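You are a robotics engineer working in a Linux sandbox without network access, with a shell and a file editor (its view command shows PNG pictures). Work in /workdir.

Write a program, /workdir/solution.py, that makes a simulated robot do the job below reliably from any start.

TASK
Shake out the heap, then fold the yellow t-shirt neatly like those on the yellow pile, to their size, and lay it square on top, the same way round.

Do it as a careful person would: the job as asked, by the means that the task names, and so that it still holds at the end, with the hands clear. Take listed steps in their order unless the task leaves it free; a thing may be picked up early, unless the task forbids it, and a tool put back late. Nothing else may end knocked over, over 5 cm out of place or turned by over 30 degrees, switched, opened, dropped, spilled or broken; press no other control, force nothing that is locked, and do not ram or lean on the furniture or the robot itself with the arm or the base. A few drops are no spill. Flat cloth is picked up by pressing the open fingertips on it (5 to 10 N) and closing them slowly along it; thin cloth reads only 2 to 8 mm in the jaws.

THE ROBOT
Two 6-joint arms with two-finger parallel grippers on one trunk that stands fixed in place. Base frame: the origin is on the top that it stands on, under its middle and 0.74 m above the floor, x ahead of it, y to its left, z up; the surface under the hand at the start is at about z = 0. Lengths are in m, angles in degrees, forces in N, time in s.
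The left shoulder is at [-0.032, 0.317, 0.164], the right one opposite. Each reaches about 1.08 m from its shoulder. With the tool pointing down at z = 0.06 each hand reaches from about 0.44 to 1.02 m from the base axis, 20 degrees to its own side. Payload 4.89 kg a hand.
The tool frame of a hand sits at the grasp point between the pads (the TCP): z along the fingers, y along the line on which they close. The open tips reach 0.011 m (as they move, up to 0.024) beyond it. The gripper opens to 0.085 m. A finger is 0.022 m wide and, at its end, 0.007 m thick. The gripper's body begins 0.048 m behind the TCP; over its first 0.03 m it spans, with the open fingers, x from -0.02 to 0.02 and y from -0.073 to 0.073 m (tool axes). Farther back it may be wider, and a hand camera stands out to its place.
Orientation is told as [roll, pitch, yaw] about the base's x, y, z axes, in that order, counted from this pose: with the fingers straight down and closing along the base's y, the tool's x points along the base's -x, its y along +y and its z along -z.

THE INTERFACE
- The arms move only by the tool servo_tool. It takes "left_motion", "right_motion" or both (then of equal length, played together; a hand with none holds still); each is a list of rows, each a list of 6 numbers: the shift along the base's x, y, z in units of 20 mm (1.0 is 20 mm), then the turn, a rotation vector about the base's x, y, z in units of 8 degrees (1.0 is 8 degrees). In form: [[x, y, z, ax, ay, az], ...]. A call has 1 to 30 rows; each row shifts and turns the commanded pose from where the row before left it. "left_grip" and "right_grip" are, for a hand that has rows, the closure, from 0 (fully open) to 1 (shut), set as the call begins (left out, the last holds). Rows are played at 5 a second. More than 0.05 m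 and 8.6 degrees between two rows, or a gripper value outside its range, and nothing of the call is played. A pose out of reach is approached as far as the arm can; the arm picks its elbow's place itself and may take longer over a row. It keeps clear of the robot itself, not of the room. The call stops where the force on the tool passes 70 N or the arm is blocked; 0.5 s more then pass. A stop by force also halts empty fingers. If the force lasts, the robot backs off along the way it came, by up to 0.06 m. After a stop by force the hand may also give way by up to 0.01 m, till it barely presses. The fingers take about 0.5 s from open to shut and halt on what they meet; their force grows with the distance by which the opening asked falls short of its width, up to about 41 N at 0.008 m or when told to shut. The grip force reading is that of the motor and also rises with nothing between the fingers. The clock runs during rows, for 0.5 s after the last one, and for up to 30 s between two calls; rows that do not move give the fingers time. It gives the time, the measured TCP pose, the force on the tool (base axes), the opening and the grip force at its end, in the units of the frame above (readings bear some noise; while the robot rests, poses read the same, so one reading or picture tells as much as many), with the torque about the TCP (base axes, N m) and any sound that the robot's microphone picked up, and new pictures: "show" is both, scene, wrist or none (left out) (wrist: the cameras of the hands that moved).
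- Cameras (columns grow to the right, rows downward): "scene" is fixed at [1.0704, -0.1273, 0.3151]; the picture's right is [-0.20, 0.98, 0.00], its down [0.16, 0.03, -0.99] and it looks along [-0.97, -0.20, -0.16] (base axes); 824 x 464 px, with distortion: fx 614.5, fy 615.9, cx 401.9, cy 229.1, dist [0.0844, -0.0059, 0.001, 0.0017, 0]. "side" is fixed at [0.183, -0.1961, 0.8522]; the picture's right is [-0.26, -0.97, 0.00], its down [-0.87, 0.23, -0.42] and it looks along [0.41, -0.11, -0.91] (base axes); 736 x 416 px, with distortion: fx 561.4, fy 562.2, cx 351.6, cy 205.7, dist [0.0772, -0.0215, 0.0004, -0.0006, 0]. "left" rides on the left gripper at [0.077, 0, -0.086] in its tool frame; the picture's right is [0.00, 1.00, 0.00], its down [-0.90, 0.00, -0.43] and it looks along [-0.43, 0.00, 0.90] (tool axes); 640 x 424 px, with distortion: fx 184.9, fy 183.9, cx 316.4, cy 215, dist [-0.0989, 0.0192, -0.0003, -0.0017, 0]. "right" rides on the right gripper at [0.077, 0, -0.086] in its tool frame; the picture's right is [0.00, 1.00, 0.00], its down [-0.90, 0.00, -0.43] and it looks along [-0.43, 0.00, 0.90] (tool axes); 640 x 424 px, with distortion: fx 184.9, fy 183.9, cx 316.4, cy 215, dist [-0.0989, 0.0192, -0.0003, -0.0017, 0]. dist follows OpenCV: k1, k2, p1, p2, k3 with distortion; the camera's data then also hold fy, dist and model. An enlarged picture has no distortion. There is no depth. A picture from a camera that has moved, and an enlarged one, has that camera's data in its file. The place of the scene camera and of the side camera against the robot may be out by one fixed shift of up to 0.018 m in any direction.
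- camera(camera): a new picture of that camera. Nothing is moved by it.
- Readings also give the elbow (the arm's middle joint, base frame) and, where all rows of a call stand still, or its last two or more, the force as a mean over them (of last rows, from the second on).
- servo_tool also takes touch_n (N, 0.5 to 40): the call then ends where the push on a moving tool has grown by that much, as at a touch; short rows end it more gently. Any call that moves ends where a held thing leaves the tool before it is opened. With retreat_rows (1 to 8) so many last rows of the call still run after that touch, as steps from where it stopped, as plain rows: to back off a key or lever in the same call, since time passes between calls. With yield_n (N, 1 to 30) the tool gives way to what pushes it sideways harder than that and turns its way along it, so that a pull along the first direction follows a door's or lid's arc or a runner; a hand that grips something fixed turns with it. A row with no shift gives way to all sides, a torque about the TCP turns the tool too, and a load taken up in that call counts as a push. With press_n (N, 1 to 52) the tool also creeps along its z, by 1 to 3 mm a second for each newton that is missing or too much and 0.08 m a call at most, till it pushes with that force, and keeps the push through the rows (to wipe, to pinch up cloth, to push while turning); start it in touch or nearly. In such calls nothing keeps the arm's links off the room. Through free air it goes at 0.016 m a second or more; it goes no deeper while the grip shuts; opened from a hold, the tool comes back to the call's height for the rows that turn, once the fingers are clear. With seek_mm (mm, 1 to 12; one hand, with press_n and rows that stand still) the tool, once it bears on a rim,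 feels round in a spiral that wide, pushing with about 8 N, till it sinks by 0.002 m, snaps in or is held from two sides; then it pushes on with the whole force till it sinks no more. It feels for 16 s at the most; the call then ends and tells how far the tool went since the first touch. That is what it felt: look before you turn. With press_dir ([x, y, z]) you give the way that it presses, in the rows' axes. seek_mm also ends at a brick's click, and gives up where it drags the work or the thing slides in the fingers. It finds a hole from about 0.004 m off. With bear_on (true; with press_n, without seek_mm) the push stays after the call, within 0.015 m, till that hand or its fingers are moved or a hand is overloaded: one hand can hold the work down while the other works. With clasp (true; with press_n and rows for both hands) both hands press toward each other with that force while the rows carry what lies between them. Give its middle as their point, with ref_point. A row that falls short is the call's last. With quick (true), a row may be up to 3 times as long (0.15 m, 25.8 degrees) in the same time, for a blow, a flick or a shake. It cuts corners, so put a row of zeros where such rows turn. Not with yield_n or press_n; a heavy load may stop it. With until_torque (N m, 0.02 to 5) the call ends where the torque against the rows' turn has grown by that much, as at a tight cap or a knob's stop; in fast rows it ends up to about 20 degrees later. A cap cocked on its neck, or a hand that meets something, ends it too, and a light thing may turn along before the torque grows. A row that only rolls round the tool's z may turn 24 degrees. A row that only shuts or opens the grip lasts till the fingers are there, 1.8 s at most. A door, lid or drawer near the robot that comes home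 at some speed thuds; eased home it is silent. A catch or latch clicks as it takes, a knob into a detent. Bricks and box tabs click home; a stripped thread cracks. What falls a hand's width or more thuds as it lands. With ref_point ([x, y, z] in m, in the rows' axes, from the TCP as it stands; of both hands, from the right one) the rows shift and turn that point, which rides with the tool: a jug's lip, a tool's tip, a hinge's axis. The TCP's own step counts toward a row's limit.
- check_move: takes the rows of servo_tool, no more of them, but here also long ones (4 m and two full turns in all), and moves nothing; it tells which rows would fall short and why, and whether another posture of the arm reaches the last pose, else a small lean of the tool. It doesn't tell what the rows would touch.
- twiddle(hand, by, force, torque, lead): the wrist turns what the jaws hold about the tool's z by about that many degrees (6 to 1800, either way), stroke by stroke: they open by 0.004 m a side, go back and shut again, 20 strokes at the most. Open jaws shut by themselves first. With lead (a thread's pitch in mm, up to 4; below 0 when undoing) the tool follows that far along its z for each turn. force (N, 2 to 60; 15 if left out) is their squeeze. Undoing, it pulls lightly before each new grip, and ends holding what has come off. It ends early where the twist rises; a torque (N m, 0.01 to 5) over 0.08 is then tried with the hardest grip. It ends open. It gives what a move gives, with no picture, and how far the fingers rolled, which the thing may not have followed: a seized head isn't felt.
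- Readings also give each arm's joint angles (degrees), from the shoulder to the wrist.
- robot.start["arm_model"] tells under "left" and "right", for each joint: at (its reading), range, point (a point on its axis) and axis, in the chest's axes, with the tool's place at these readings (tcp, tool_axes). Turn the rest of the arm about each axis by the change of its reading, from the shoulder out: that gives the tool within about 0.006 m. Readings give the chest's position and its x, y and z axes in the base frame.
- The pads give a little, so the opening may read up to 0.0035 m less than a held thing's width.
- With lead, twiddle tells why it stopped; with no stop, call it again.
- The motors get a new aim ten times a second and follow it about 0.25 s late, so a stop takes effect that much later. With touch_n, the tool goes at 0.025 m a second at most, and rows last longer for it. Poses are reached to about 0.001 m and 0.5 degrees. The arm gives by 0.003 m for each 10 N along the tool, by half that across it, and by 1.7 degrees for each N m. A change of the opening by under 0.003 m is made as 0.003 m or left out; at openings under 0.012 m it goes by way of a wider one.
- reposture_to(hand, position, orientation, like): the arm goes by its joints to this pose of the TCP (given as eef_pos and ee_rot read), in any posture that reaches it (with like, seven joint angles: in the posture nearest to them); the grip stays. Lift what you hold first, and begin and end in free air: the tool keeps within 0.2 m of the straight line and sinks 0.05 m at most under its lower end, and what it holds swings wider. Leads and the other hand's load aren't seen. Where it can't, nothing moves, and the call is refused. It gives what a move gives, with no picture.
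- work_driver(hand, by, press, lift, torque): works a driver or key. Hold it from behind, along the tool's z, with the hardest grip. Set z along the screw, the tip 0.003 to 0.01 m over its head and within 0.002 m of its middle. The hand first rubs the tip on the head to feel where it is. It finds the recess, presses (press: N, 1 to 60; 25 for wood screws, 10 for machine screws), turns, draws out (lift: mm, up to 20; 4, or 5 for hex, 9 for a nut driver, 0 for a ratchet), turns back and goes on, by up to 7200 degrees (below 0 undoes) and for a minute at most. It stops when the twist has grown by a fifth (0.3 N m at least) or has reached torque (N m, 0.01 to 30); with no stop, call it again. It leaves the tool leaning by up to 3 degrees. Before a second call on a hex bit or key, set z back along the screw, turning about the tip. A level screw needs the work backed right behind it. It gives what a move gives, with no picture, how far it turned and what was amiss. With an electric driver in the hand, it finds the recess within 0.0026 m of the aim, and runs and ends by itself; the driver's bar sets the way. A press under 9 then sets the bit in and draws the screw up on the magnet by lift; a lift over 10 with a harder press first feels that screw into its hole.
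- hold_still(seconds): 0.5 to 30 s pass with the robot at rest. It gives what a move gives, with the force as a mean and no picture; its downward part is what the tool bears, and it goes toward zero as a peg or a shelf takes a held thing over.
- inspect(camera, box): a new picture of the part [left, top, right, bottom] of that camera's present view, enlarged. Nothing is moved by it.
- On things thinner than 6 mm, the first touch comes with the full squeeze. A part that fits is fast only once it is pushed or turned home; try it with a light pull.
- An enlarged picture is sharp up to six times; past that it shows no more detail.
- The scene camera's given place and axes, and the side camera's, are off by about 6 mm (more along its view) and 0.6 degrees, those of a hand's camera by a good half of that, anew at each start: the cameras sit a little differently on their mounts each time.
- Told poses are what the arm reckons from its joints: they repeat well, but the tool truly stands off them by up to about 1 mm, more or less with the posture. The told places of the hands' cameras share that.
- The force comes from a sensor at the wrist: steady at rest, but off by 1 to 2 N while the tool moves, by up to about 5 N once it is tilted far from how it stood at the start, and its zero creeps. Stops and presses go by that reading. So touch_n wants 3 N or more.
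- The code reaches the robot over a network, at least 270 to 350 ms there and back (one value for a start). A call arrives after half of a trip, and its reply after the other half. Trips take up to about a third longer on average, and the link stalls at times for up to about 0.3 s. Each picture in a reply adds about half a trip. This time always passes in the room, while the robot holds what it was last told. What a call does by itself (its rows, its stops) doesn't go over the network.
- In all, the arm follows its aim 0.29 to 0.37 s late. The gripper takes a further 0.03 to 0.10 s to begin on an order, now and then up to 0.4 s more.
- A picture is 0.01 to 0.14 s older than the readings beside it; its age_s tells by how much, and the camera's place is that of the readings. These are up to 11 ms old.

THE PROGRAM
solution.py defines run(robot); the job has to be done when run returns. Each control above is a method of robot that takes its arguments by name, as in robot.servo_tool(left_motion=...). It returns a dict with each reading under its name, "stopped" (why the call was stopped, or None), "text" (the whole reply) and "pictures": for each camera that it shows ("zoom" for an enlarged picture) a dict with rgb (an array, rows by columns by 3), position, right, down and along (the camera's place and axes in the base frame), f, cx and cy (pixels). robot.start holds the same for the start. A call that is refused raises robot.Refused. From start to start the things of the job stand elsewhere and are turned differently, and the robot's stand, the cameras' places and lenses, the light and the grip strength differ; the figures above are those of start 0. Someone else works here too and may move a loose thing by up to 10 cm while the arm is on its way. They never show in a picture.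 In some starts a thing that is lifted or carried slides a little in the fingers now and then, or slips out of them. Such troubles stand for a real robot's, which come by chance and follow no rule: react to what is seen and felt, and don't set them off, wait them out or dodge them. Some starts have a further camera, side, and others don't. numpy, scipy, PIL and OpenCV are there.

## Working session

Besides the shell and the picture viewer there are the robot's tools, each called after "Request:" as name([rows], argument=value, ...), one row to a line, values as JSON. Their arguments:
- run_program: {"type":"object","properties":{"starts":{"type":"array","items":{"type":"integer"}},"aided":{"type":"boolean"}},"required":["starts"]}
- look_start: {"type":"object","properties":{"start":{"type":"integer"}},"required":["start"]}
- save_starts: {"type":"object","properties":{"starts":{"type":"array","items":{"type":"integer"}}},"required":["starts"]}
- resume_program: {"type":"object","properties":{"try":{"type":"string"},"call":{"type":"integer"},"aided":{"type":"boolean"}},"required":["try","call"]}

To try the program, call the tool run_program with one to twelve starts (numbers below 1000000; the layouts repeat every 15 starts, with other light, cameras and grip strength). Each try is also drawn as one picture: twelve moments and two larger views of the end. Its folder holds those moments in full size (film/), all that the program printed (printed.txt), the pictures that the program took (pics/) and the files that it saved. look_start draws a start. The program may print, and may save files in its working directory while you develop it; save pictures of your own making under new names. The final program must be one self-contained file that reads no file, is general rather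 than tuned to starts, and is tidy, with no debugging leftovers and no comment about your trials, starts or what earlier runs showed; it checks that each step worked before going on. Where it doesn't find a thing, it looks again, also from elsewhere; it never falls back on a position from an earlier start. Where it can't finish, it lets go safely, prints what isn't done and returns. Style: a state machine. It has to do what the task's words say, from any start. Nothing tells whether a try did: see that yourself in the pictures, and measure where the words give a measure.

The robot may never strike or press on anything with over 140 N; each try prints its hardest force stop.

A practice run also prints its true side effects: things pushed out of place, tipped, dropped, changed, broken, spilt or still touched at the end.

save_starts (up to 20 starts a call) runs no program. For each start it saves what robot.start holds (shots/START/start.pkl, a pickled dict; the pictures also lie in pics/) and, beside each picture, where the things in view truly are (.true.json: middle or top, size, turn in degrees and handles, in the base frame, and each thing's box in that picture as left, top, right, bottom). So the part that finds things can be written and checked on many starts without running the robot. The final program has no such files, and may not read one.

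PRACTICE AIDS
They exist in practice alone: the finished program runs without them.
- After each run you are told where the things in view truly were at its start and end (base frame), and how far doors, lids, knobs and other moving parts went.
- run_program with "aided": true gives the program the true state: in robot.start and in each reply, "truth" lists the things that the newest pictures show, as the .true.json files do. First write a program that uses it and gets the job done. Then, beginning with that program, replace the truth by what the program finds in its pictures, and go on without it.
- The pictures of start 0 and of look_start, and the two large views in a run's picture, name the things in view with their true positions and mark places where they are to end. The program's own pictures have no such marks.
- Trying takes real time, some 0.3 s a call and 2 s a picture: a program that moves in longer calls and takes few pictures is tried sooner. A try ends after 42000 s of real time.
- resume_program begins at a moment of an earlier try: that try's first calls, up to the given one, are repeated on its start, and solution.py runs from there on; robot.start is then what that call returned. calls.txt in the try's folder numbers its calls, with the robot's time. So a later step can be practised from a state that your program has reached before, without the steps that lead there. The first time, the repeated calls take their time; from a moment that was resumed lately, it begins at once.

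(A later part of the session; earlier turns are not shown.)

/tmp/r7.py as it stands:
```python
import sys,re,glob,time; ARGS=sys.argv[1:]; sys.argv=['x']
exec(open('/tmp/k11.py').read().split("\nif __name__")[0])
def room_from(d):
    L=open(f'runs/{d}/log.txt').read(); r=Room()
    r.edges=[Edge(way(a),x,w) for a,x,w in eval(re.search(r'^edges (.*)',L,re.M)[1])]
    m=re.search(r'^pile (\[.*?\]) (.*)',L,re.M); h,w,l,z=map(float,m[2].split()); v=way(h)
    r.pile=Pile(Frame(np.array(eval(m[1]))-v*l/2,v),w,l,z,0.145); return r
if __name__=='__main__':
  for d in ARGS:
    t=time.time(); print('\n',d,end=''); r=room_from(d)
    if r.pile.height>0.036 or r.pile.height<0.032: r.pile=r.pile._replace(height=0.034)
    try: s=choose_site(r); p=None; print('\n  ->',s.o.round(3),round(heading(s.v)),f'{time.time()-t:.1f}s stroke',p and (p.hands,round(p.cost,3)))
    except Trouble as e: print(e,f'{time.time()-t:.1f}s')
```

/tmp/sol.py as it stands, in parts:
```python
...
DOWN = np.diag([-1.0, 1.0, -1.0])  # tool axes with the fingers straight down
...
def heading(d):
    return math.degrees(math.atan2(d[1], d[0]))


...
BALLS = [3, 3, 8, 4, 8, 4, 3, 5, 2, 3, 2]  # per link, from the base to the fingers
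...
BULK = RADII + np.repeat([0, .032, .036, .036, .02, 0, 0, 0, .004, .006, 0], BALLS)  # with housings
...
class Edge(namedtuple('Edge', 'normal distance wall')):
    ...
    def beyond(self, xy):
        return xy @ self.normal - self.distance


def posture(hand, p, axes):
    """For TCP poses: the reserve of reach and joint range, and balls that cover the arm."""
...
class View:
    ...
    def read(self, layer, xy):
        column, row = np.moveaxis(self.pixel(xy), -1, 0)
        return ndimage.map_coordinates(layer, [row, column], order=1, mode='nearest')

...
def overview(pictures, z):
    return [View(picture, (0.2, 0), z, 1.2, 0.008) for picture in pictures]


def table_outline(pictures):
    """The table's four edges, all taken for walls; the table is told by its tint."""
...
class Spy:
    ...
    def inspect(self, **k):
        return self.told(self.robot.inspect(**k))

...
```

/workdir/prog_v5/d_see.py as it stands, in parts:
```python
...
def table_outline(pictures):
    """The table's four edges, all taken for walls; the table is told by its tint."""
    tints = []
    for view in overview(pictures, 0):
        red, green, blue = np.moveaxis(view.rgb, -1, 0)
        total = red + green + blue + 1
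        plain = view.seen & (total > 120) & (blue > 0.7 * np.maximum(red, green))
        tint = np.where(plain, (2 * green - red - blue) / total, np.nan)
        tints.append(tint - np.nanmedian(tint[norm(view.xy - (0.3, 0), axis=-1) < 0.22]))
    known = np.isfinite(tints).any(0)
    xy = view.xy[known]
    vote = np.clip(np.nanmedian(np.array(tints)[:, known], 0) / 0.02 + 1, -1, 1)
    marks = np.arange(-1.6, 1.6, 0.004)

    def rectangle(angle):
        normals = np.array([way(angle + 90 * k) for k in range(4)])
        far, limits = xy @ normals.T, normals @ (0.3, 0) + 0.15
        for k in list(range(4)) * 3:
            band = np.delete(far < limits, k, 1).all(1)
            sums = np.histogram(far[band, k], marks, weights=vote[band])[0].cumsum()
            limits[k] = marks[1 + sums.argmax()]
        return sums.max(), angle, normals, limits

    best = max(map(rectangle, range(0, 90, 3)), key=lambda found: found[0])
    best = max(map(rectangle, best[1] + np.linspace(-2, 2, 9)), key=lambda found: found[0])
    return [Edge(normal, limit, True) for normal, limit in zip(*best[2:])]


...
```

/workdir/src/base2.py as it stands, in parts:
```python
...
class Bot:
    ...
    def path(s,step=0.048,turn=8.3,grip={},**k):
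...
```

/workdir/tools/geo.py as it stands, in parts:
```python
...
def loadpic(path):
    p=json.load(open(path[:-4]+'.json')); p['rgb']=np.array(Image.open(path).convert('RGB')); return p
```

```bash
cd /workdir; for r in 240 255 270 285; do echo "=== $r"; grep -v TRUTH runs/028_start$r/log.txt | grep '^==\|TROUBLE\|^hold\|^see\|^line\|^edges\|^chosen\|TEXT' | cut -c1-200; done
```

```text
=== 240
== SURVEY 0.0
edges [(45, 0.388, False), (135, 0.696, True), (-135, 0.404, True), (-45, 0.788, False)]
chosen [0.6501, -0.2043] -167.7263
== SHAKE 35.3
== SPREAD 90.1
line [0.3771, -0.0431] [0.4251, -0.4731] 0.4327
   TEXT ['left hand out of reach, approached as far as the arm can: row 8 (row 8: the arm would meet the other arm; short by 0.015 m and 0.0 degrees)']
!! TROUBLE Trouble('the left arm fell short')
== SPREAD 121.4
line [0.3684, -0.014] [0.4204, -0.472] 0.4609
   TEXT ['left hand out of reach, approached as far as the arm can: row 9 (row 9: the arm would meet the other arm; short by 0.013 m and 0.0 degrees)']
!! TROUBLE Trouble('the left arm fell short')
== SPREAD 153.6
line [0.3758, -0.0126] [0.4218, -0.4766] 0.4663
   TEXT ['left hand out of reach, approached as far as the arm can: row 9 (row 9: the arm would meet the other arm; short by 0.012 m and 0.0 degrees)']
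!! TROUBLE Trouble('the left arm fell short')
== SHAKE 188.8
== SPREAD 222.5
line [0.3871, -0.0231] [0.4671, -0.4911] 0.4748
== FLATTEN 252.1
see 0.0056 0.0036 0.0543 0.2394 0.0 0.0 12.3294 -19.7531
hold shoulders False [0.4558, -0.5401] 102.3015 0.0205
== FLATTEN 297.0
see 0.0076 0.0039 0.0592 0.2383 0.0 0.0 138.3158 106.2698
hold shoulders False [0.6501, -0.2043] -167.7263 0.0569
== FLATTEN 332.9
see 0.0085 0.0055 0.0556 0.2278 0.0 0.0 -135.2039 -166.5071
== SHAKE 335.7
== SPREAD 363.3
line [0.3971, -0.0291] [0.5011, -0.4871] 0.4697
== FLATTEN 391.0
see 0.0029 0.012 0.0977 0.3099 0.0 0.0 -170.2112 -162.9236
hold hem False [0.6501, -0.2043] -167.7263 0.0441
== FLATTEN 425.3
see 0.0021 0.0016 0.0051 0.4404 0.307 1.13 -168.311 -169.2857
hold shoulders True [0.4528, -0.5407] 101.494 0.0059
== FLATTEN 464.3
see 0.0061 0.0085 -0.1357 0.0362 0.0 0.0 -78.6623 115.84
hold hem False [0.6501, -0.2043] -167.7263 0.1304
=== 255
== SURVEY 0.0
edges [(46, 0.392, False), (136, 0.704, True), (-135, 0.4, True), (-44, 0.792, False)]
chosen [0.6606, -0.2066] -168.3665
== SHAKE 33.8
== SPREAD 87.5
line [0.3891, -0.041] [0.4011, -0.441] 0.4002
== FLATTEN 117.9
see 0.0089 0.0021 0.0508 0.2841 0.122 0.0 11.5733 -28.3428
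== SHAKE 120.9
== SPREAD 148.3
line [0.3811, -0.047] [0.4531, -0.503] 0.4616
== FLATTEN 178.3
see 0.0105 0.0012 -0.029 0.2938 0.128 0.2733 9.7811 46.6289
hold shoulders False [0.5347, -0.4678] 119.1312 0.0071
== FLATTEN 213.8
see 0.0014 0.0028 -0.016 0.4279 0.305 1.055 118.1014 119.227
hold shoulders True [0.6606, -0.2066] -168.3665 0.0287
== FLATTEN 254.4
see 0.0019 0.0096 0.0155 0.3679 0.0 0.0 -165.9365 -173.4061
hold hem False [0.6606, -0.2066] -168.3665 0.0205
== FLATTEN 291.0
see 0.0023 0.0049 0.0093 0.4143 0.297 0.0 -168.3186 -166.8657
== FOLD_SIDES 296.6
== FOLD_SIDES 313.0
== FOLD_SIDES 328.3
== FOLD_HALF 333.9
== STACK 356.0
== CHECK 398.8
== SHAKE 403.0
== SPREAD 436.2
line [0.4011, -0.041] [0.5611, -0.385] 0.3794
== FLATTEN 467.3
see 0.0074 0.0087 -0.0668 0.2579 0.1 0.4483 10.1866 -66.6258
== SHAKE 470.3
=== 270
== SURVEY 0.0
edges [(46, 0.392, False), (136, 0.708, True), (-135, 0.412, True), (-44, 0.792, False)]
chosen [0.6607, -0.2071] -168.5035
== SHAKE 39.4
== SPREAD 96.2
line [0.3931, -0.041] [0.4671, -0.467] 0.4324
== FLATTEN 123.8
see 0.0081 0.0074 0.0228 0.2776 0.118 0.0 12.7381 -31.4808
== SHAKE 129.4
== SPREAD 157.2
line [0.3931, -0.035] [0.4451, -0.503] 0.4709
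== FLATTEN 187.1
see 0.0079 0.0024 -0.0506 0.3047 0.115 0.075 10.4198 45.1608
hold shoulders False [0.532, -0.4693] 118.3286 0.0068
== FLATTEN 219.4
see 0.0013 0.0036 -0.0197 0.4328 0.304 1.0533 118.4316 118.7555
hold shoulders True [0.6607, -0.2071] -168.5035 0.0275
== FLATTEN 251.1
see 0.0015 0.0077 0.2235 0.1882 0.0 0.0 -169.63 -88.2479
hold hem False [0.6607, -0.2071] -168.5035 0.0418
== FLATTEN 282.6
see 0.0022 0.0025 -0.0041 0.4369 0.314 0.0 -168.9002 -170.9552
== FOLD_SIDES 286.5
== FOLD_SIDES 300.4
== FOLD_SIDES 316.5
== FOLD_HALF 321.9
== STACK 340.7
== CHECK 385.0
=== 285
== SURVEY 0.0
edges [(46, 0.4, False), (136, 0.696, True), (-135, 0.484, True), (-44, 0.804, False)]
chosen [0.6701, -0.2043] -167.7263
== SHAKE 33.8
== SPREAD 102.4
line [0.3971, -0.0371] [0.4891, -0.4711] 0.4436
   TEXT ['left hand out of reach, approached as far as the arm can: row 9 (row 9: the arm would meet the other arm; short by 0.007 m and 2.0 degrees)']
!! TROUBLE Trouble('the left arm fell short')
== SPREAD 130.4
line [0.3952, 0.0005] [0.4792, -0.4715] 0.4794
== FLATTEN 161.0
see 0.0083 0.0025 0.042 0.2934 0.111 0.0 14.8633 -31.3573
hold shoulders False [0.3344, -0.482] 80.4582 0.0038
!! TROUBLE Trouble('stopped in row 8 (right hand): the arm was blocked; the commanded pose is now the measured one')
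== FLATTEN 170.3
see 0.0081 0.0024 0.0423 0.2938 0.11 0.0 14.9106 -31.5461
hold shoulders False [0.334, -0.482] 80.3638 0.0038
!! TROUBLE Trouble('stopped in row 8 (right hand): the arm was blocked; the commanded pose is now the measured one')
== FLATTEN 177.0
see 0.0086 0.0025 0.044 0.2958 0.108 0.0 14.8732 -31.5272
hold shoulders False [0.334, -0.482] 80.3732 0.0038
!! TROUBLE Trouble('stopped in row 11 (right hand): the arm was blocked; the commanded pose is now the measured one')
== SHAKE 184.9
== SPREAD 208.4
line [0.4051, -0.0271] [0.4971, -0.4811] 0.4632
== FLATTEN 236.8
see 0.0018 0.011 -0.0054 0.4256 0.248 0.0 129.6144 109.7704
hold hem False [0.6701, -0.2043] -167.7263 0.0062
!! TROUBLE Trouble('stopped in row 8 (right hand): the arm was blocked; the commanded pose is now the measured one')
== FLATTEN 246.2
see 0.0017 0.0111 -0.0064 0.4255 0.247 0.0 129.6491 109.7982
hold hem False [0.6701, -0.2043] -167.7263 0.0062
!! TROUBLE Trouble('stopped in row 8 (right hand): the arm was blocked; the commanded pose is now the measured one')
== FLATTEN 253.6
see 0.0017 0.0114 -0.0067 0.4255 0.247 0.0 129.6276 109.4519
hold hem False [0.6701, -0.2043] -167.7263 0.0062
!! TROUBLE Trouble('stopped in row 9 (right hand): the arm was blocked; the commanded pose is now the measured one')
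== SHAKE 260.9
== SPREAD 284.5
line [0.3991, -0.0271] [0.4351, -0.4691] 0.4435
   TEXT ['left hand out of reach, approached as far as the arm can: row 9 (row 9: the arm would meet the other arm; short by 0.007 m and 2.0 degrees)']
!! TROUBLE Trouble('the left arm fell short')
== SPREAD 314.3
line [0.3968, -0.002] [0.4108, -0.472] 0.4702
== FLATTEN 347.2
see 0.0032 0.0083 -0.2699 0.2539 0.146 0.0 -97.9604 -153.3426
hold hem False [0.6701, -0.2043] -167.7263 0.016
== FLATTEN 380.9
see 0.003 0.0059 -0.1306 0.3951 0.306 0.0 -169.2862 160.8092
hold hem False [0.6701, -0.2043] -167.7263 0.0151
!! TROUBLE Trouble('stopped in row 10 (right hand): the arm was blocked; the commanded pose is now the measured one')
== FLATTEN 392.2
see 0.0031 0.0061 -0.1295 0.3954 0.305 0.0 -169.33 161.1032
hold hem False [0.6701, -0.2043] -167.7263 0.0151
!! TROUBLE Trouble('stopped in row 26 (right hand): the arm was blocked; the commanded pose is now the measured one')
== FLATTEN 402.3
see 0.003 0.0061 -0.1296 0.3956 0.305 0.0 -169.2589 161.0348
hold hem False [0.6701, -0.2043] -167.7263 0.0151
!! TROUBLE Trouble('stopped in row 11 (right hand): the arm was blocked (forearm on something outside); the commanded pose is now the measured one')
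== SHAKE 412.5
== SPREAD 436.7
line [0.4031, -0.0371] [0.5031, -0.4711] 0.4454
== FLATTEN 463.1
see 0.0059 0.0066 0.0447 0.2126 0.0 0.0 14.0454 40.0322
hold hem False [0.3511, -0.0406] -76.8405 0.0071
!! TROUBLE Trouble('stopped in row 19 (right hand): the arm was blocked (forearm on something outside); the commanded pose is now the measured one')
== FLATTEN 492.9
see 0.0075 0.0066 0.0418 0.1601 0.0 0.0 -2.0701 21.4636
== SHAKE 495.8
```

```bash
cd /workdir; grep -v TRUTH runs/028_start240/log.txt | sed -n '/== SPREAD 90.1/,/== SPREAD 153.6/p' | cut -c1-200;  grep -v TRUTH runs/028_start285/log.txt | sed -n '/== SPREAD 102.4/,/== FLATTEN 161/p' | cut -c1-200; cat /tmp/k11.py | head -40
```

```text
== SPREAD 90.1
#30 t=92.8  l=[0.42,0.3,0.28] [0,0,0] w=0.0851 F=[0,0,0] r=[0.48,-0.166,0.448] [-11,6,-2] w=0.0848 F=[-1,0,0]
#31 inspect
line [0.3771, -0.0431] [0.4251, -0.4731] 0.4327
#32 t=100.8  l=[0.381,-0.059,0.139] [0,0,-171] w=0.0472 F=[0,0,0] r=[0.424,-0.456,0.139] [0,0,-2] w=0.0469 F=[0,0,0]
#33 t=102.6  l=[0.382,-0.06,0.026] [1,0,-171] w=0.0485 F=[-1,-1,9] r=[0.424,-0.456,0.025] [1,0,-2] w=0.0479 F=[-2,1,11]
#34 t=104.4  l=[0.382,-0.061,0.028] [0,0,-171] w=0.005 F=[2,-3,8] r=[0.425,-0.456,0.027] [0,0,-2] w=0.0033 F=[0,1,6]
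#35 t=107.8  l=[0.344,-0.069,0.383] [0,0,-166] w=0.005 F=[0,-1,-1] r=[0.427,-0.458,0.383] [15,0,3] w=0.0033 F=[0,2,0]
#36 t=110.1 stopped in row 7 (left hand): the force on the tool changed by as much as was asked; the c l=[0.339,-0.046,0.384] [0,0,-166] w=0.005 F=[1,-4,-1] r=[0.432,-0.481,0.383] [15,0,4] w=0.0033 F=
#37 t=112.1  l=[0.339,-0.046,0.384] [0,0,-166] w=0.005 F=[1,-4,-1] r=[0.432,-0.481,0.382] [15,0,4] w=0.0033 F=[0,4,1]
#38 t=114.7  l=[0.19,-0.086,0.375] [0,0,-166] w=0.005 F=[0,-2,0] r=[0.271,-0.508,0.375] [5,10,4] w=0.0033 F=[-1,3,0]
   TEXT ['left hand out of reach, approached as far as the arm can: row 8 (row 8: the arm would meet the other arm; short by 0.015 m and 0.0 degrees)']
!! TROUBLE Trouble('the left arm fell short')
#39 t=119.4  l=[0.379,-0.059,0.039] [0,0,-171] w=0.005 F=[0,0,0] r=[0.425,-0.457,0.039] [0,0,-2] w=0.0033 F=[0,1,0]
#40 t=121.4  l=[0.379,-0.059,0.099] [0,0,-171] w=0.032 F=[0,0,0] r=[0.425,-0.457,0.099] [0,0,-2] w=0.0323 F=[0,0,0]
== SPREAD 121.4
#41 t=126.9  l=[0.5,-0.099,0.28] [0,0,0] w=0.032 F=[0,-1,0] r=[0.507,-0.26,0.439] [0,13,0] w=0.0851 F=[-1,0,0]
#42 inspect
line [0.3684, -0.014] [0.4204, -0.472] 0.4609
#43 t=134.9  l=[0.376,-0.029,0.025] [0,0,-150] w=0.0475 F=[-1,0,6] r=[0.418,-0.456,0.023] [0,0,8] w=0.0475 F=[-1,1,5]
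#44 t=136.5  l=[0.377,-0.03,0.028] [0,0,-150] w=0.0033 F=[0,-3,9] r=[0.418,-0.457,0.026] [0,0,8] w=0.004 F=[0,1,2]
#45 t=139.9  l=[0.34,-0.055,0.383] [0,0,-144] w=0.0033 F=[0,0,-1] r=[0.432,-0.473,0.381] [15,0,14] w=0.004 F=[0,2,0]
#46 t=141.9 stopped in row 6 (left hand): the force on the tool changed by as much as was asked; the c l=[0.336,-0.038,0.383] [0,0,-143] w=0.0033 F=[0,-3,0] r=[0.436,-0.489,0.38] [15,0,14] w=0.004 F=[
#47 t=144.0  l=[0.337,-0.037,0.383] [0,0,-143] w=0.0033 F=[1,-4,0] r=[0.436,-0.489,0.381] [15,0,14] w=0.004 F=[0,4,1]
#48 t=146.8  l=[0.166,-0.082,0.375] [0,0,-143] w=0.0033 F=[0,-2,0] r=[0.253,-0.518,0.374] [0,15,14] w=0.004 F=[-1,2,-1]
   TEXT ['left hand out of reach, approached as far as the arm can: row 9 (row 9: the arm would meet the other arm; short by 0.013 m and 0.0 degrees)']
!! TROUBLE Trouble('the left arm fell short')
#49 t=151.6  l=[0.377,-0.028,0.04] [0,0,-150] w=0.0033 F=[0,-1,0] r=[0.419,-0.456,0.039] [0,0,8] w=0.004 F=[0,1,0]
#50 t=153.6  l=[0.376,-0.027,0.099] [0,0,-150] w=0.0323 F=[0,0,0] r=[0.418,-0.456,0.098] [0,0,7] w=0.032 F=[0,0,0]
== SPREAD 153.6
== SPREAD 102.4
#34 t=105.2  l=[0.42,0.3,0.28] [0,0,0] w=0.0851 F=[0,0,0] r=[0.451,-0.249,0.455] [0,0,0] w=0.0851 F=[0,0,0]
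#35 inspect
line [0.3971, -0.0371] [0.4891, -0.4711] 0.4436
#36 t=112.0  l=[0.403,-0.052,0.026] [0,0,-166] w=0.0475 F=[0,0,5] r=[0.488,-0.454,0.025] [0,0,8] w=0.0473 F=[-1,1,5]
#37 t=113.8  l=[0.403,-0.053,0.028] [0,0,-166] w=0.0053 F=[1,-3,7] r=[0.488,-0.454,0.026] [0,0,8] w=0.0029 F=[0,2,7]
#38 t=117.0  l=[0.362,-0.064,0.383] [0,0,-166] w=0.0053 F=[0,-1,0] r=[0.448,-0.458,0.384] [0,0,8] w=0.0029 F=[0,1,0]
#39 t=119.1 stopped in row 6 (left hand): the force on the tool changed by as much as was asked; the c l=[0.359,-0.044,0.383] [0,0,-166] w=0.0053 F=[1,-3,0] r=[0.453,-0.477,0.384] [0,0,8] w=0.0029 F=[
#40 t=121.1  l=[0.359,-0.044,0.384] [0,0,-165] w=0.0053 F=[1,-3,0] r=[0.453,-0.477,0.384] [0,0,8] w=0.0029 F=[-1,4,0]
#41 t=123.8  l=[0.187,-0.089,0.374] [0,-13,-165] w=0.0053 F=[1,-2,0] r=[0.267,-0.513,0.374] [0,0,8] w=0.0029 F=[0,2,0]
   TEXT ['left hand out of reach, approached as far as the arm can: row 9 (row 9: the arm would meet the other arm; short by 0.007 m and 2.0 degrees)']
!! TROUBLE Trouble('the left arm fell short')
#42 t=128.4  l=[0.401,-0.052,0.039] [0,0,-166] w=0.0053 F=[0,-1,1] r=[0.487,-0.455,0.04] [0,0,8] w=0.0029 F=[0,1,1]
#43 t=130.4  l=[0.401,-0.052,0.099] [0,0,-166] w=0.0319 F=[0,0,0] r=[0.486,-0.455,0.099] [0,0,8] w=0.0317 F=[0,0,0]
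== SPREAD 130.4
#44 t=135.6  l=[0.499,-0.1,0.28] [0,0,0] w=0.0319 F=[0,0,0] r=[0.435,-0.256,0.455] [0,0,0] w=0.0851 F=[0,0,0]
#45 inspect
line [0.3952, 0.0005] [0.4792, -0.4715] 0.4794
#46 t=142.2  l=[0.4,-0.015,0.024] [0,0,-159] w=0.0473 F=[-1,0,5] r=[0.477,-0.455,0.024] [0,0,6] w=0.0473 F=[0,0,1]
#47 t=143.8  l=[0.4,-0.015,0.024] [1,0,-159] w=0.0475 F=[-1,-1,8] r=[0.477,-0.455,0.023] [0,0,6] w=0.0475 F=[-1,0,6]
#48 t=145.4  l=[0.401,-0.016,0.026] [0,0,-159] w=0.0024 F=[2,-1,8] r=[0.477,-0.455,0.026] [0,0,6] w=0.0033 F=[0,2,6]
#49 t=148.8  l=[0.358,-0.046,0.383] [0,0,-156] w=0.0024 F=[0,0,-1] r=[0.452,-0.476,0.383] [0,0,9] w=0.0033 F=[0,1,-1]
#50 t=151.1 stopped in row 7 (left hand): the force on the tool changed by as much as was asked; the c l=[0.354,-0.023,0.384] [0,0,-156] w=0.0024 F=[1,-2,0] r=[0.457,-0.499,0.383] [0,0,9] w=0.0033 F=[
#51 t=153.1  l=[0.354,-0.023,0.383] [0,0,-156] w=0.0024 F=[1,-3,0] r=[0.457,-0.499,0.383] [0,0,9] w=0.0033 F=[-1,3,0]
#52 t=159.0  l=[0.51,0.005,0.032] [0,0,-156] w=0.0024 F=[0,-2,1] r=[0.612,-0.459,0.032] [0,0,9] w=0.0033 F=[-1,2,0]
#53 t=161.0  l=[0.511,0.006,0.091] [0,0,-156] w=0.0323 F=[0,0,0] r=[0.613,-0.46,0.092] [0,0,9] w=0.0319 F=[0,0,0]
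== FLATTEN 161.0
import sys; args=sys.argv[1:]; sys.argv=['x']
exec(open('/tmp/k4.py').read().split("\nif __name__")[0])
def wall(r,h,p,a):
    b=posture(h,p[None],a[None])[1][0]; g=r.off_walls(b[SHOULDER:,:2])-BULK[SHOULDER:]-0.012
    return f'wall {g.min():.3f}({g.argmin()+SHOULDER})'
def show(r,path):
  for w0,w in zip([path[0]]+path,path):
    m=r.margin([w0,w]); print(w['leg'],*[f"{h[0]} {np.round(w[h][0]+TIP*w[h][1][:,2],2)} z={np.round(-w[h][1][:2,2],2)}" for h in HANDS],f'm={m:.3f}')
    if m<0.004:
        for h in HANDS: print('        ',h,why(r,h,*w[h]),wall(r,h,*w[h]),'reach',posture2(h,w[h][0][None],w[h][1][None])[0][0].round(3))
        print('         between',between_arms(*[posture(h,w[h][0][None],w[h][1][None])[1] for h in HANDS]).round(3))
if __name__=='__main__':
  r=room_of(int(args[0])); x,y,a=map(float,args[1:4])
  site=Frame(np.array([x,y])-way(a)*LENGTH,way(a))
  got=[]; old=Room.ease
  def ease(self,path):
    c,p=old(self,path); got.append((c,p)); return c,p
  Room.ease=ease
  print(plan_half(r,site,0.44,{1:0.09,-1:0.09}) is not None,[(round(c,3),round(float(site.of(p[0]['left'][0][:2])[1]),3),round(r.margin(p),3)) for c,p in got])
  show(r,got[0][1])
```

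```bash
cd /workdir; cat > /tmp/u1.py <<'E'
import sys; sys.argv=['x']
exec(open('/tmp/r7.py').read().split("\nif __name__")[0])
from scipy.spatial.transform import Rotation as R
def P(p,e): return np.array(p)[None],(R.from_euler('xyz',e,degrees=True).as_matrix()@DOWN)[None]
link=np.repeat(np.arange(len(BALLS)),BALLS)
for l,le,r,re_ in [([0.19,-0.086,0.375],[0,0,-166],[0.271,-0.508,0.375],[5,10,4]),([0.166,-0.082,0.375],[0,0,-143],[0.253,-0.518,0.374],[0,15,14]),([0.187,-0.089,0.374],[0,-13,-165],[0.267,-0.513,0.374],[0,0,8])]:
    a=posture('left',*P(l,le))[1][0]; b=posture('right',*P(r,re_))[1][0]
    G=norm(a[:,None]-b,axis=2)-BULK[:,None]-BULK-0.012
    o=np.argsort(G.ravel())[:4]
    print([(int(k//len(b)),int(link[k//len(b)]),int(k%len(b)),int(link[k%len(b)]),round(G.ravel()[k],3)) for k in o]); k=o[0]; print(a[k//len(b)].round(3),b[k%len(b)].round(3))
E
python /tmp/u1.py; ls runs/025*/ | head -20
```

```text
[(36, 7, 17, 3, np.float64(0.024)), (35, 7, 17, 3, np.float64(0.026)), (40, 9, 11, 2, np.float64(0.026)), (37, 7, 12, 2, np.float64(0.031))]
[ 0.19  -0.086  0.504] [ 0.031 -0.145  0.519]
[(36, 7, 17, 3, np.float64(0.023)), (35, 7, 17, 3, np.float64(0.027)), (37, 7, 12, 2, np.float64(0.028)), (37, 7, 17, 3, np.float64(0.03))]
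[ 0.166 -0.082  0.504] [ 0.006 -0.139  0.511]
[(37, 7, 17, 3, np.float64(0.014)), (40, 9, 11, 2, np.float64(0.015)), (37, 7, 12, 2, np.float64(0.017)), (41, 9, 12, 2, np.float64(0.019))]
[ 0.205 -0.084  0.457] [ 0.047 -0.1    0.48 ]
runs/025_start150/:
calls.txt
film
film.png
log.txt
pics
printed.txt
solution.py

runs/025_start157/:
calls.txt
film
film.png
log.txt
pics
printed.txt
solution.py

runs/025_start165/:
calls.txt
```

```bash
cd /workdir; cat >> /tmp/u1.py <<'E'
print('lagged')
for l,le,r,re_,r0,n in [([0.19,-0.086,0.375],[0,0,-166],[0.271,-0.508,0.375],[5,10,4],([0.432,-0.481,0.382],[15,0,4]),8),([0.166,-0.082,0.375],[0,0,-143],[0.253,-0.518,0.374],[0,15,14],([0.436,-0.489,0.381],[15,0,14]),9),([0.187,-0.089,0.374],[0,-13,-165],[0.267,-0.513,0.374],[0,0,8],([0.453,-0.477,0.384],[0,0,8]),9)]:
  for lag in (1,2):
    t=lag/n
    a=posture('left',*P(l,le))[1][0]; b=posture('right',*P(np.array(r)*(1-t)+t*np.array(r0[0]),np.array(re_)*(1-t)+t*np.array(r0[1])))[1][0]
    G=norm(a[:,None]-b,axis=2)-BULK[:,None]-BULK-0.012
    o=np.argsort(G.ravel())[:3]
    print(lag,[(int(k//len(b)),int(link[k//len(b)]),int(k%len(b)),int(link[k%len(b)]),float(round(G.ravel()[k],3))) for k in o])
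E
python /tmp/u1.py | tail -7; grep -h "TEXT" runs/02[4-8]_*/log.txt | cut -c1-170 | sort | uniq -c | sort -rn | head -30
```

```text
lagged
1 [(35, 7, 17, 3, 0.031), (36, 7, 17, 3, 0.031), (40, 9, 11, 2, 0.032)]
2 [(35, 7, 17, 3, 0.035), (40, 9, 11, 2, 0.037), (36, 7, 17, 3, 0.037)]
1 [(36, 7, 17, 3, 0.026), (35, 7, 17, 3, 0.027), (37, 7, 12, 2, 0.033)]
2 [(35, 7, 17, 3, 0.028), (36, 7, 17, 3, 0.03), (34, 7, 17, 3, 0.038)]
1 [(40, 9, 11, 2, 0.032), (37, 7, 12, 2, 0.039), (37, 7, 17, 3, 0.04)]
2 [(40, 9, 11, 2, 0.046), (40, 9, 10, 2, 0.053), (43, 10, 10, 2, 0.055)]
      2    TEXT ['left hand out of reach, approached as far as the arm can: row 9 (row 9: the arm would meet the other arm; short by 0.007 m and 2.0 degrees)']
      2    TEXT ['left hand out of reach, approached as far as the arm can: row 24 (row 24: the arm would meet the other arm; short by 0.012 m and 1.0 degrees)']
      1    TEXT ['right hand out of reach, approached as far as the arm can: row 1 (row 1: the arm would meet the other arm; short by 0.029 m and 0.0 degrees)']
      1    TEXT ['left hand out of reach, approached as far as the arm can: row 9 (row 9: the arm would meet the other arm; short by 0.013 m and 0.0 degrees)']
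      1    TEXT ['left hand out of reach, approached as far as the arm can: row 9 (row 9: the arm would meet the other arm; short by 0.012 m and 0.0 degrees)']
      1    TEXT ['left hand out of reach, approached as far as the arm can: row 8 (row 8: the arm would meet the other arm; short by 0.015 m and 0.0 degrees)']
      1    TEXT ['left hand out of reach, approached as far as the arm can: row 21 (row 21: the arm would meet the other arm; short by 0.043 m and 5.0 degrees)']
      1    TEXT ['left hand out of reach, approached as far as the arm can: row 10 (row 10: the arm would meet the other arm; short by 0.027 m and 3.0 degrees)']
      1    TEXT ['left hand out of reach, approached as far as the arm can: row 10 (row 10: the arm would meet the other arm; short by 0.026 m and 3.0 degrees)']
      1    TEXT ['left hand out of reach, approached as far as the arm can: row 10 (row 10: the arm would meet the other arm; short by 0.02 m and 0.0 degrees)']
      1    TEXT ["right hand out of reach, approached as far as the arm can: row 3 (row 3: the arm can't take that pose from this posture; short by 0.016 m and 0.0 degrees)"]
      1    TEXT ["right hand out of reach, approached as far as the arm can: row 21 (row 21: the arm can't take that pose from this posture; short by 0.019 m and 3.0 degrees)"]
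      1    TEXT ["right hand out of reach, approached as far as the arm can: row 1 (row 1: the arm can't take that pose from this posture; short by 0.02 m and 3.0 degrees)"]
      1    TEXT ["left hand out of reach, approached as far as the arm can: row 4 (row 4: the arm would meet the robot's body; short by 0.012 m and 4.0 degrees)"]
      1    TEXT ["left hand out of reach, approached as far as the arm can: row 1 (row 1: the arm would meet the robot's body; short by 0.013 m and 5.0 degrees)"]
```

```bash
cd /workdir; cat tools/geo.py | head -40; ls runs/028_start285/pics | head -12; cat > /tmp/u2.py <<'E'
import sys,glob,os;sys.path.insert(0,'tools'); sys.path.insert(0,'/tmp')
from geo import *
os.chdir('/tmp'); import sol as S; os.chdir('/workdir')
def pics(d):
    fs=sorted(f for f in glob.glob(f'runs/{d}/pics/*.png') if f.endswith(('left.png','right.png')) and not os.path.basename(f).startswith('000'))[:4]
    return [loadpic(f) for f in fs]
if __name__=='__main__':
  rows=[]
  for d in sys.argv[2:]:
    P=pics(d); views=S.overview(P,0); tints=[]
    for view in views:
        red, green, blue = np.moveaxis(view.rgb, -1, 0); total = red + green + blue + 1
        plain = view.seen & (total > 120) & (blue > 0.7 * np.maximum(red, green))
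        tint = np.where(plain, (2 * green - red - blue) / total, np.nan)
        tints.append(tint - np.nanmedian(tint[S.norm(view.xy - (0.3, 0), axis=-1) < 0.22]))
    vote=np.nan_to_num(np.clip(np.nanmedian(np.array(tints),0)/0.02+1,-1,1))
    im=np.dstack([(127+120*vote).astype(np.uint8)]*3).copy()
    E=S.table_outline(P); print(d,[(round(S.heading(e.normal)),round(e.distance,3)) for e in E])
    for e in E:
        m=abs(e.beyond(views[0].xy))<0.005; im[m]=(255,0,0)
    rows.append(np.hstack([(v.rgb*v.seen[...,None]).astype(np.uint8) for v in views]+[im]))
  Image.fromarray(np.vstack(rows)).save(sys.argv[1])
E
python /tmp/u2.py view/w.png 028_start285 028_start270 028_start240 2>&1 | grep -v Warn
```

```text
import numpy as np,cv2,pickle,json
from PIL import Image
def project(p,P):
    P=np.asarray(P,float); d=P-np.asarray(p['position'])
    z=d@np.asarray(p['along']); zz=np.where(z>1e-3,z,1e-3)
    x=d@np.asarray(p['right'])/zz; y=d@np.asarray(p['down'])/zz
    ok=z>1e-3
    r2=x*x+y*y
    if 'dist' in p and p['dist'] is not None:
        k1,k2,p1,p2,k3=p['dist']
        ok&=r2<9
        s=1+k1*r2+k2*r2*r2+k3*r2**3
        x,y=x*s+2*p1*x*y+p2*(r2+2*x*x),y*s+p1*(r2+2*y*y)+2*p2*x*y
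    u=p['f']*x+p['cx']; v=p.get('fy',p['f'])*y+p['cy']
    return np.stack([np.where(ok,u,-1e4),np.where(ok,v,-1e4)],-1)
def ortho(p,x0=-0.3,x1=1.0,y0=-1.0,y1=0.8,res=0.002,z=0):
    # image up = +x, image left = +y
    xs=np.arange(x1,x0,-res); ys=np.arange(y1,y0,-res)
    X,Y=np.meshgrid(xs,ys,indexing='ij')
    uv=project(p,np.stack([X,Y,np.full_like(X,z)],-1)).astype(np.float32)
    return cv2.remap(p['rgb'],uv[...,0],uv[...,1],cv2.INTER_LINEAR)
def grid(im,x0=-0.3,x1=1.0,y0=-1.0,y1=0.8,res=0.002,step=0.1):
    im=im.copy()
    for x in np.arange(np.ceil(x0/step)*step,x1+1e-6,step):
        r=int(round((x1-x)/res)); ov=im.copy(); cv2.line(ov,(0,r),(im.shape[1],r),(0,255,255),1); im=cv2.addWeighted(ov,.3,im,.7,0); cv2.putText(im,f'{x:.1f}',(0,r),0,.4,(255,0,0))
    for y in np.arange(np.ceil(y0/step)*step,y1+1e-6,step):
        c=int(round((y1-y)/res)); ov=im.copy(); cv2.line(ov,(c,0),(c,im.shape[0]),(0,255,255),1); im=cv2.addWeighted(ov,.3,im,.7,0); cv2.putText(im,f'{y:.1f}',(c,12),0,.4,(255,0,0))
    return im
def loadpic(path):
    p=json.load(open(path[:-4]+'.json')); p['rgb']=np.array(Image.open(path).convert('RGB')); return p
000_left.json
000_left.png
000_right.json
000_right.png
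000_scene.json
000_scene.png
000_side.json
000_side.png
002_left.json
002_left.png
002_right.json
002_right.png
  vote=np.nan_to_num(np.clip(np.nanmedian(np.array(tints),0)/0.02+1,-1,1))
028_start285 [(46, np.float64(0.4)), (136, np.float64(0.696)), (-135, np.float64(0.484)), (-44, np.float64(0.804))]
028_start270 [(46, np.float64(0.392)), (136, np.float64(0.708)), (-135, np.float64(0.412)), (-44, np.float64(0.792))]
028_start240 [(45, np.float64(0.388)), (135, np.float64(0.696)), (-135, np.float64(0.404)), (-45, np.float64(0.788))]
```

View /workdir/view/w.png

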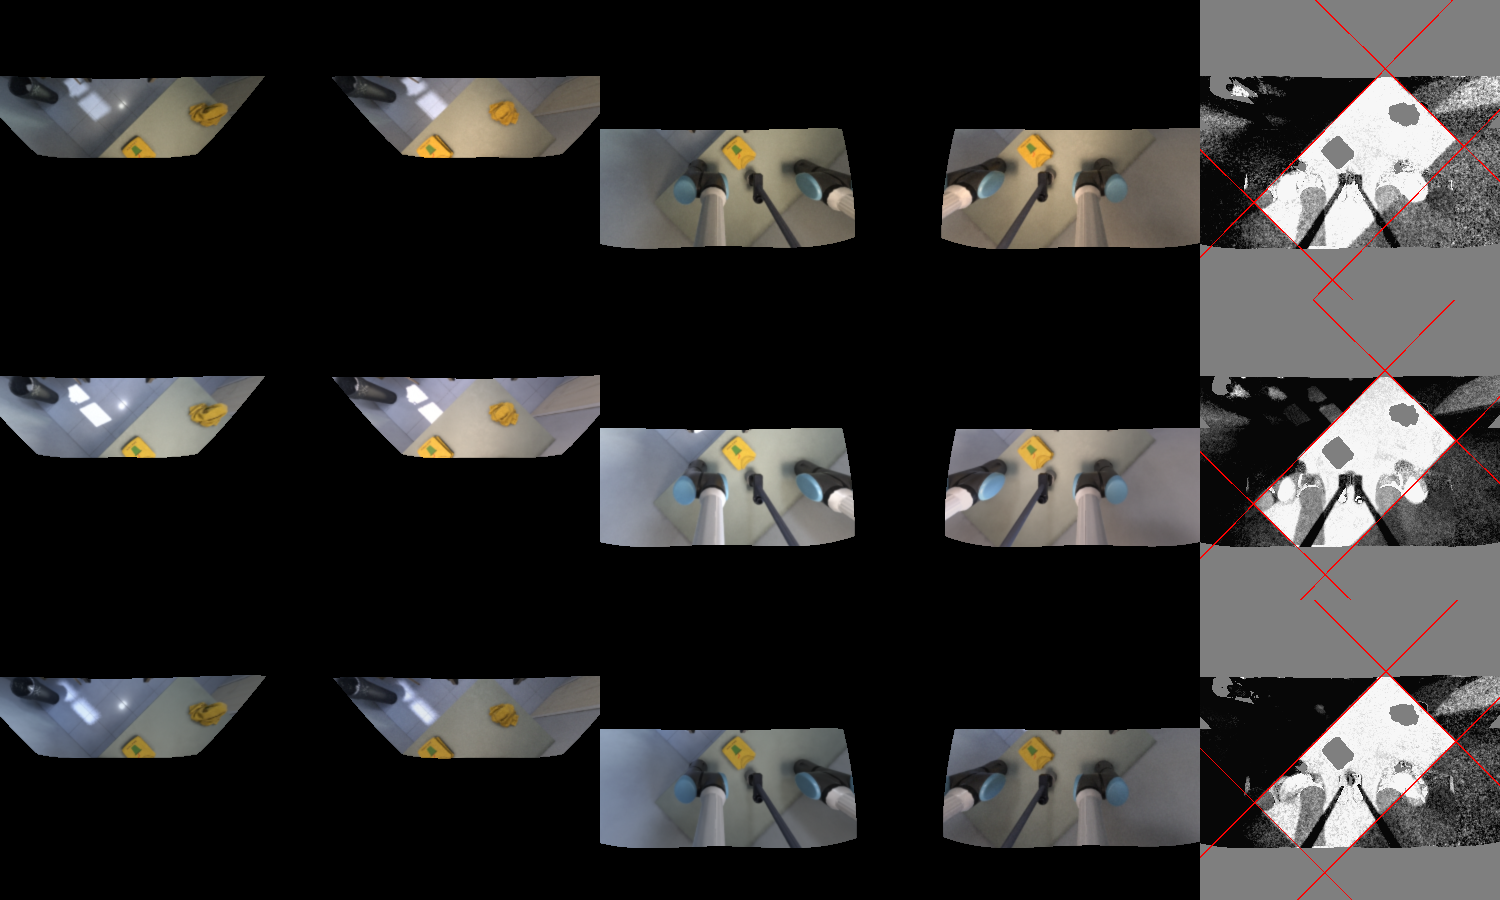

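```bash
cd /workdir; cat > /tmp/u3.py <<'E'
import sys,warnings; warnings.simplefilter('ignore'); A=sys.argv[1:]; sys.argv=['x']
exec(open('/tmp/u2.py').read().split("\nif __name__")[0])
import inspect
src=inspect.getsource(S.table_outline)
def variant(a,b):
    ns=dict(S.__dict__); assert a in src; exec(src.replace(a,b),ns); return ns['table_outline']
V=[S.table_outline,variant("0.02 + 1, -1, 1)","0.02 + 1, -1, 1) - 0.35")]
for d in A:
    d=d.split('/')[-1]; P=pics(d)
    if len(P)<4: continue
    o=[]
    for f in V:
        E=f(P); o.append(f"{S.heading(E[0].normal):5.1f} "+' '.join(f'{e.distance:.3f}' for e in E))
    print(d,'L%2d'%(int(d.split('start')[1])%15),*o,sep=' | ',flush=True)
E
(python /tmp/u3.py runs/025_* runs/026_* > /tmp/o1.txt &  python /tmp/u3.py runs/027_* runs/028_* > /tmp/o2.txt; wait); cat /tmp/o1.txt /tmp/o2.txt | sort -t'|' -k2,2
```

```text
025_start150 | L 0 |  45.5 0.392 0.696 0.428 0.808 |  46.0 0.384 0.692 0.408 0.804
025_start165 | L 0 |  45.5 0.392 0.696 0.412 0.796 |  45.5 0.388 0.692 0.400 0.792
026_start180 | L 0 |  45.0 0.392 0.704 0.408 0.788 |  45.5 0.380 0.520 0.400 0.788
027_start195 | L 0 |  45.0 0.392 0.716 0.404 0.788 |  45.0 0.388 0.708 0.392 0.788
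027_start210 | L 0 |  45.5 0.392 0.708 0.412 0.796 |  47.5 0.364 0.692 0.396 0.788
027_start225 | L 0 |  45.5 0.392 0.684 0.404 0.800 |  44.5 0.396 0.204 0.388 0.796
028_start240 | L 0 |  45.0 0.388 0.696 0.404 0.788 |  45.5 0.380 0.452 0.400 0.788
028_start255 | L 0 |  45.5 0.392 0.704 0.400 0.792 |  46.0 0.384 0.696 0.396 0.784
028_start270 | L 0 |  45.5 0.392 0.708 0.412 0.792 |  46.5 0.376 0.704 0.404 0.788
028_start285 | L 0 |  45.5 0.400 0.696 0.484 0.804 |  45.5 0.396 0.696 0.400 0.804
025_start166 | L 1 |   0.5 0.744 0.480 0.040 1.016 |   0.5 0.740 0.472 -0.016 1.016
026_start181 | L 1 |  -0.5 0.752 0.496 0.044 1.028 |   0.0 0.744 0.480 -0.016 1.024
027_start196 | L 1 |   0.0 0.744 0.496 0.040 1.000 |   0.5 0.740 0.492 -0.004 1.004
028_start211 | L 1 |   0.0 0.744 0.488 0.040 1.008 |   0.0 0.736 0.480 0.016 1.008
028_start226 | L 1 |  -0.5 0.752 0.504 0.040 0.988 |  -0.5 0.748 0.496 0.008 0.980
025_start167 | L 2 |   0.0 0.744 0.488 0.040 1.008 |   0.0 0.736 0.480 -0.024 1.008
026_start182 | L 2 |   0.5 0.740 0.488 0.052 1.016 |   1.0 0.732 0.484 0.004 1.016
027_start197 | L 2 |   0.0 0.744 0.488 0.048 1.008 |   0.0 0.744 0.488 0.040 1.008
027_start212 | L 2 |   0.5 0.744 0.488 0.044 1.000 |   0.5 0.740 0.484 0.000 0.992
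028_start227 | L 2 |   0.5 0.748 0.492 0.040 0.992 |   0.5 0.740 0.484 -0.012 0.992
026_start183 | L 3 |   0.5 0.744 0.536 0.048 0.960 |   0.5 0.736 0.536 -0.012 0.960
028_start198 | L 3 |  -0.5 0.744 0.544 0.044 0.944 |   0.0 0.736 0.536 -0.016 0.944
027_start199 | L 4 |   0.0 0.744 0.544 0.040 0.944 |   0.5 0.740 0.540 -0.016 0.944
025_start170 | L 5 |   0.5 0.748 0.536 0.052 0.944 |   0.5 0.740 0.528 0.000 0.944
026_start185 | L 5 |   0.5 0.748 0.548 0.048 0.960 |   0.5 0.744 0.544 -0.016 0.960
027_start200 | L 5 |   0.0 0.744 0.536 0.040 0.944 |   0.0 0.736 0.536 -0.008 0.944
025_start171 | L 6 |   0.5 0.756 0.540 0.040 0.968 |   0.5 0.748 0.536 -0.012 0.968
026_start186 | L 6 |   0.5 0.744 0.544 0.052 0.944 |   0.0 0.736 0.536 0.016 0.936
025_start157 | L 7 |   0.0 0.640 0.544 0.152 0.928 |   0.0 0.632 0.544 0.144 0.928
025_start172 | L 7 |  -0.5 0.648 0.552 0.156 0.956 |  -0.5 0.644 0.552 0.148 0.952
026_start187 | L 7 |  -0.5 0.648 0.552 0.140 0.948 |   0.0 0.640 0.536 -0.016 0.944
027_start202 | L 7 |  -0.5 0.648 0.544 0.140 0.952 |   0.5 0.640 0.532 -0.016 0.952
027_start217 | L 7 |  -0.5 0.648 0.552 0.148 0.944 |   0.0 0.640 0.544 0.136 0.936
028_start232 | L 7 |   0.0 0.640 0.544 0.144 0.936 |   0.5 0.636 0.536 -0.016 0.944
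028_start247 | L 7 |   0.0 0.640 0.544 0.152 0.944 |  -0.5 0.640 0.544 0.144 0.944
026_start188 | L 8 |   0.0 0.744 0.536 0.040 0.944 |   0.5 0.744 0.536 -0.024 0.952
028_start203 | L 8 |   0.0 0.744 0.544 0.040 0.944 |   0.5 0.740 0.540 -0.012 0.952
027_start204 | L 9 |   0.5 0.748 0.536 0.040 0.948 |   0.5 0.740 0.532 -0.016 0.944
027_start205 | L10 |   0.5 0.740 0.544 0.048 0.952 |   0.5 0.736 0.544 -0.008 0.944
025_start176 | L11 |   0.0 0.744 0.552 0.048 0.944 |   0.5 0.744 0.544 -0.004 0.952
026_start191 | L11 |   0.5 0.748 0.544 0.044 0.952 |   0.5 0.740 0.544 -0.016 0.944
026_start192 | L12 |   0.5 0.748 0.544 0.048 0.944 |   0.5 0.740 0.536 -0.016 0.944
025_start178 | L13 |   0.0 0.744 0.544 0.048 0.952 |   0.0 0.736 0.536 0.040 0.952
026_start193 | L13 |   1.0 0.748 0.540 0.008 0.968 |   0.5 0.740 0.536 -0.048 0.960
028_start208 | L13 |   0.0 0.744 0.536 0.040 0.952 |   0.5 0.740 0.536 -0.004 0.960
026_start194 | L14 |   0.5 0.744 0.544 0.036 0.944 |   0.5 0.740 0.536 -0.016 0.944
```

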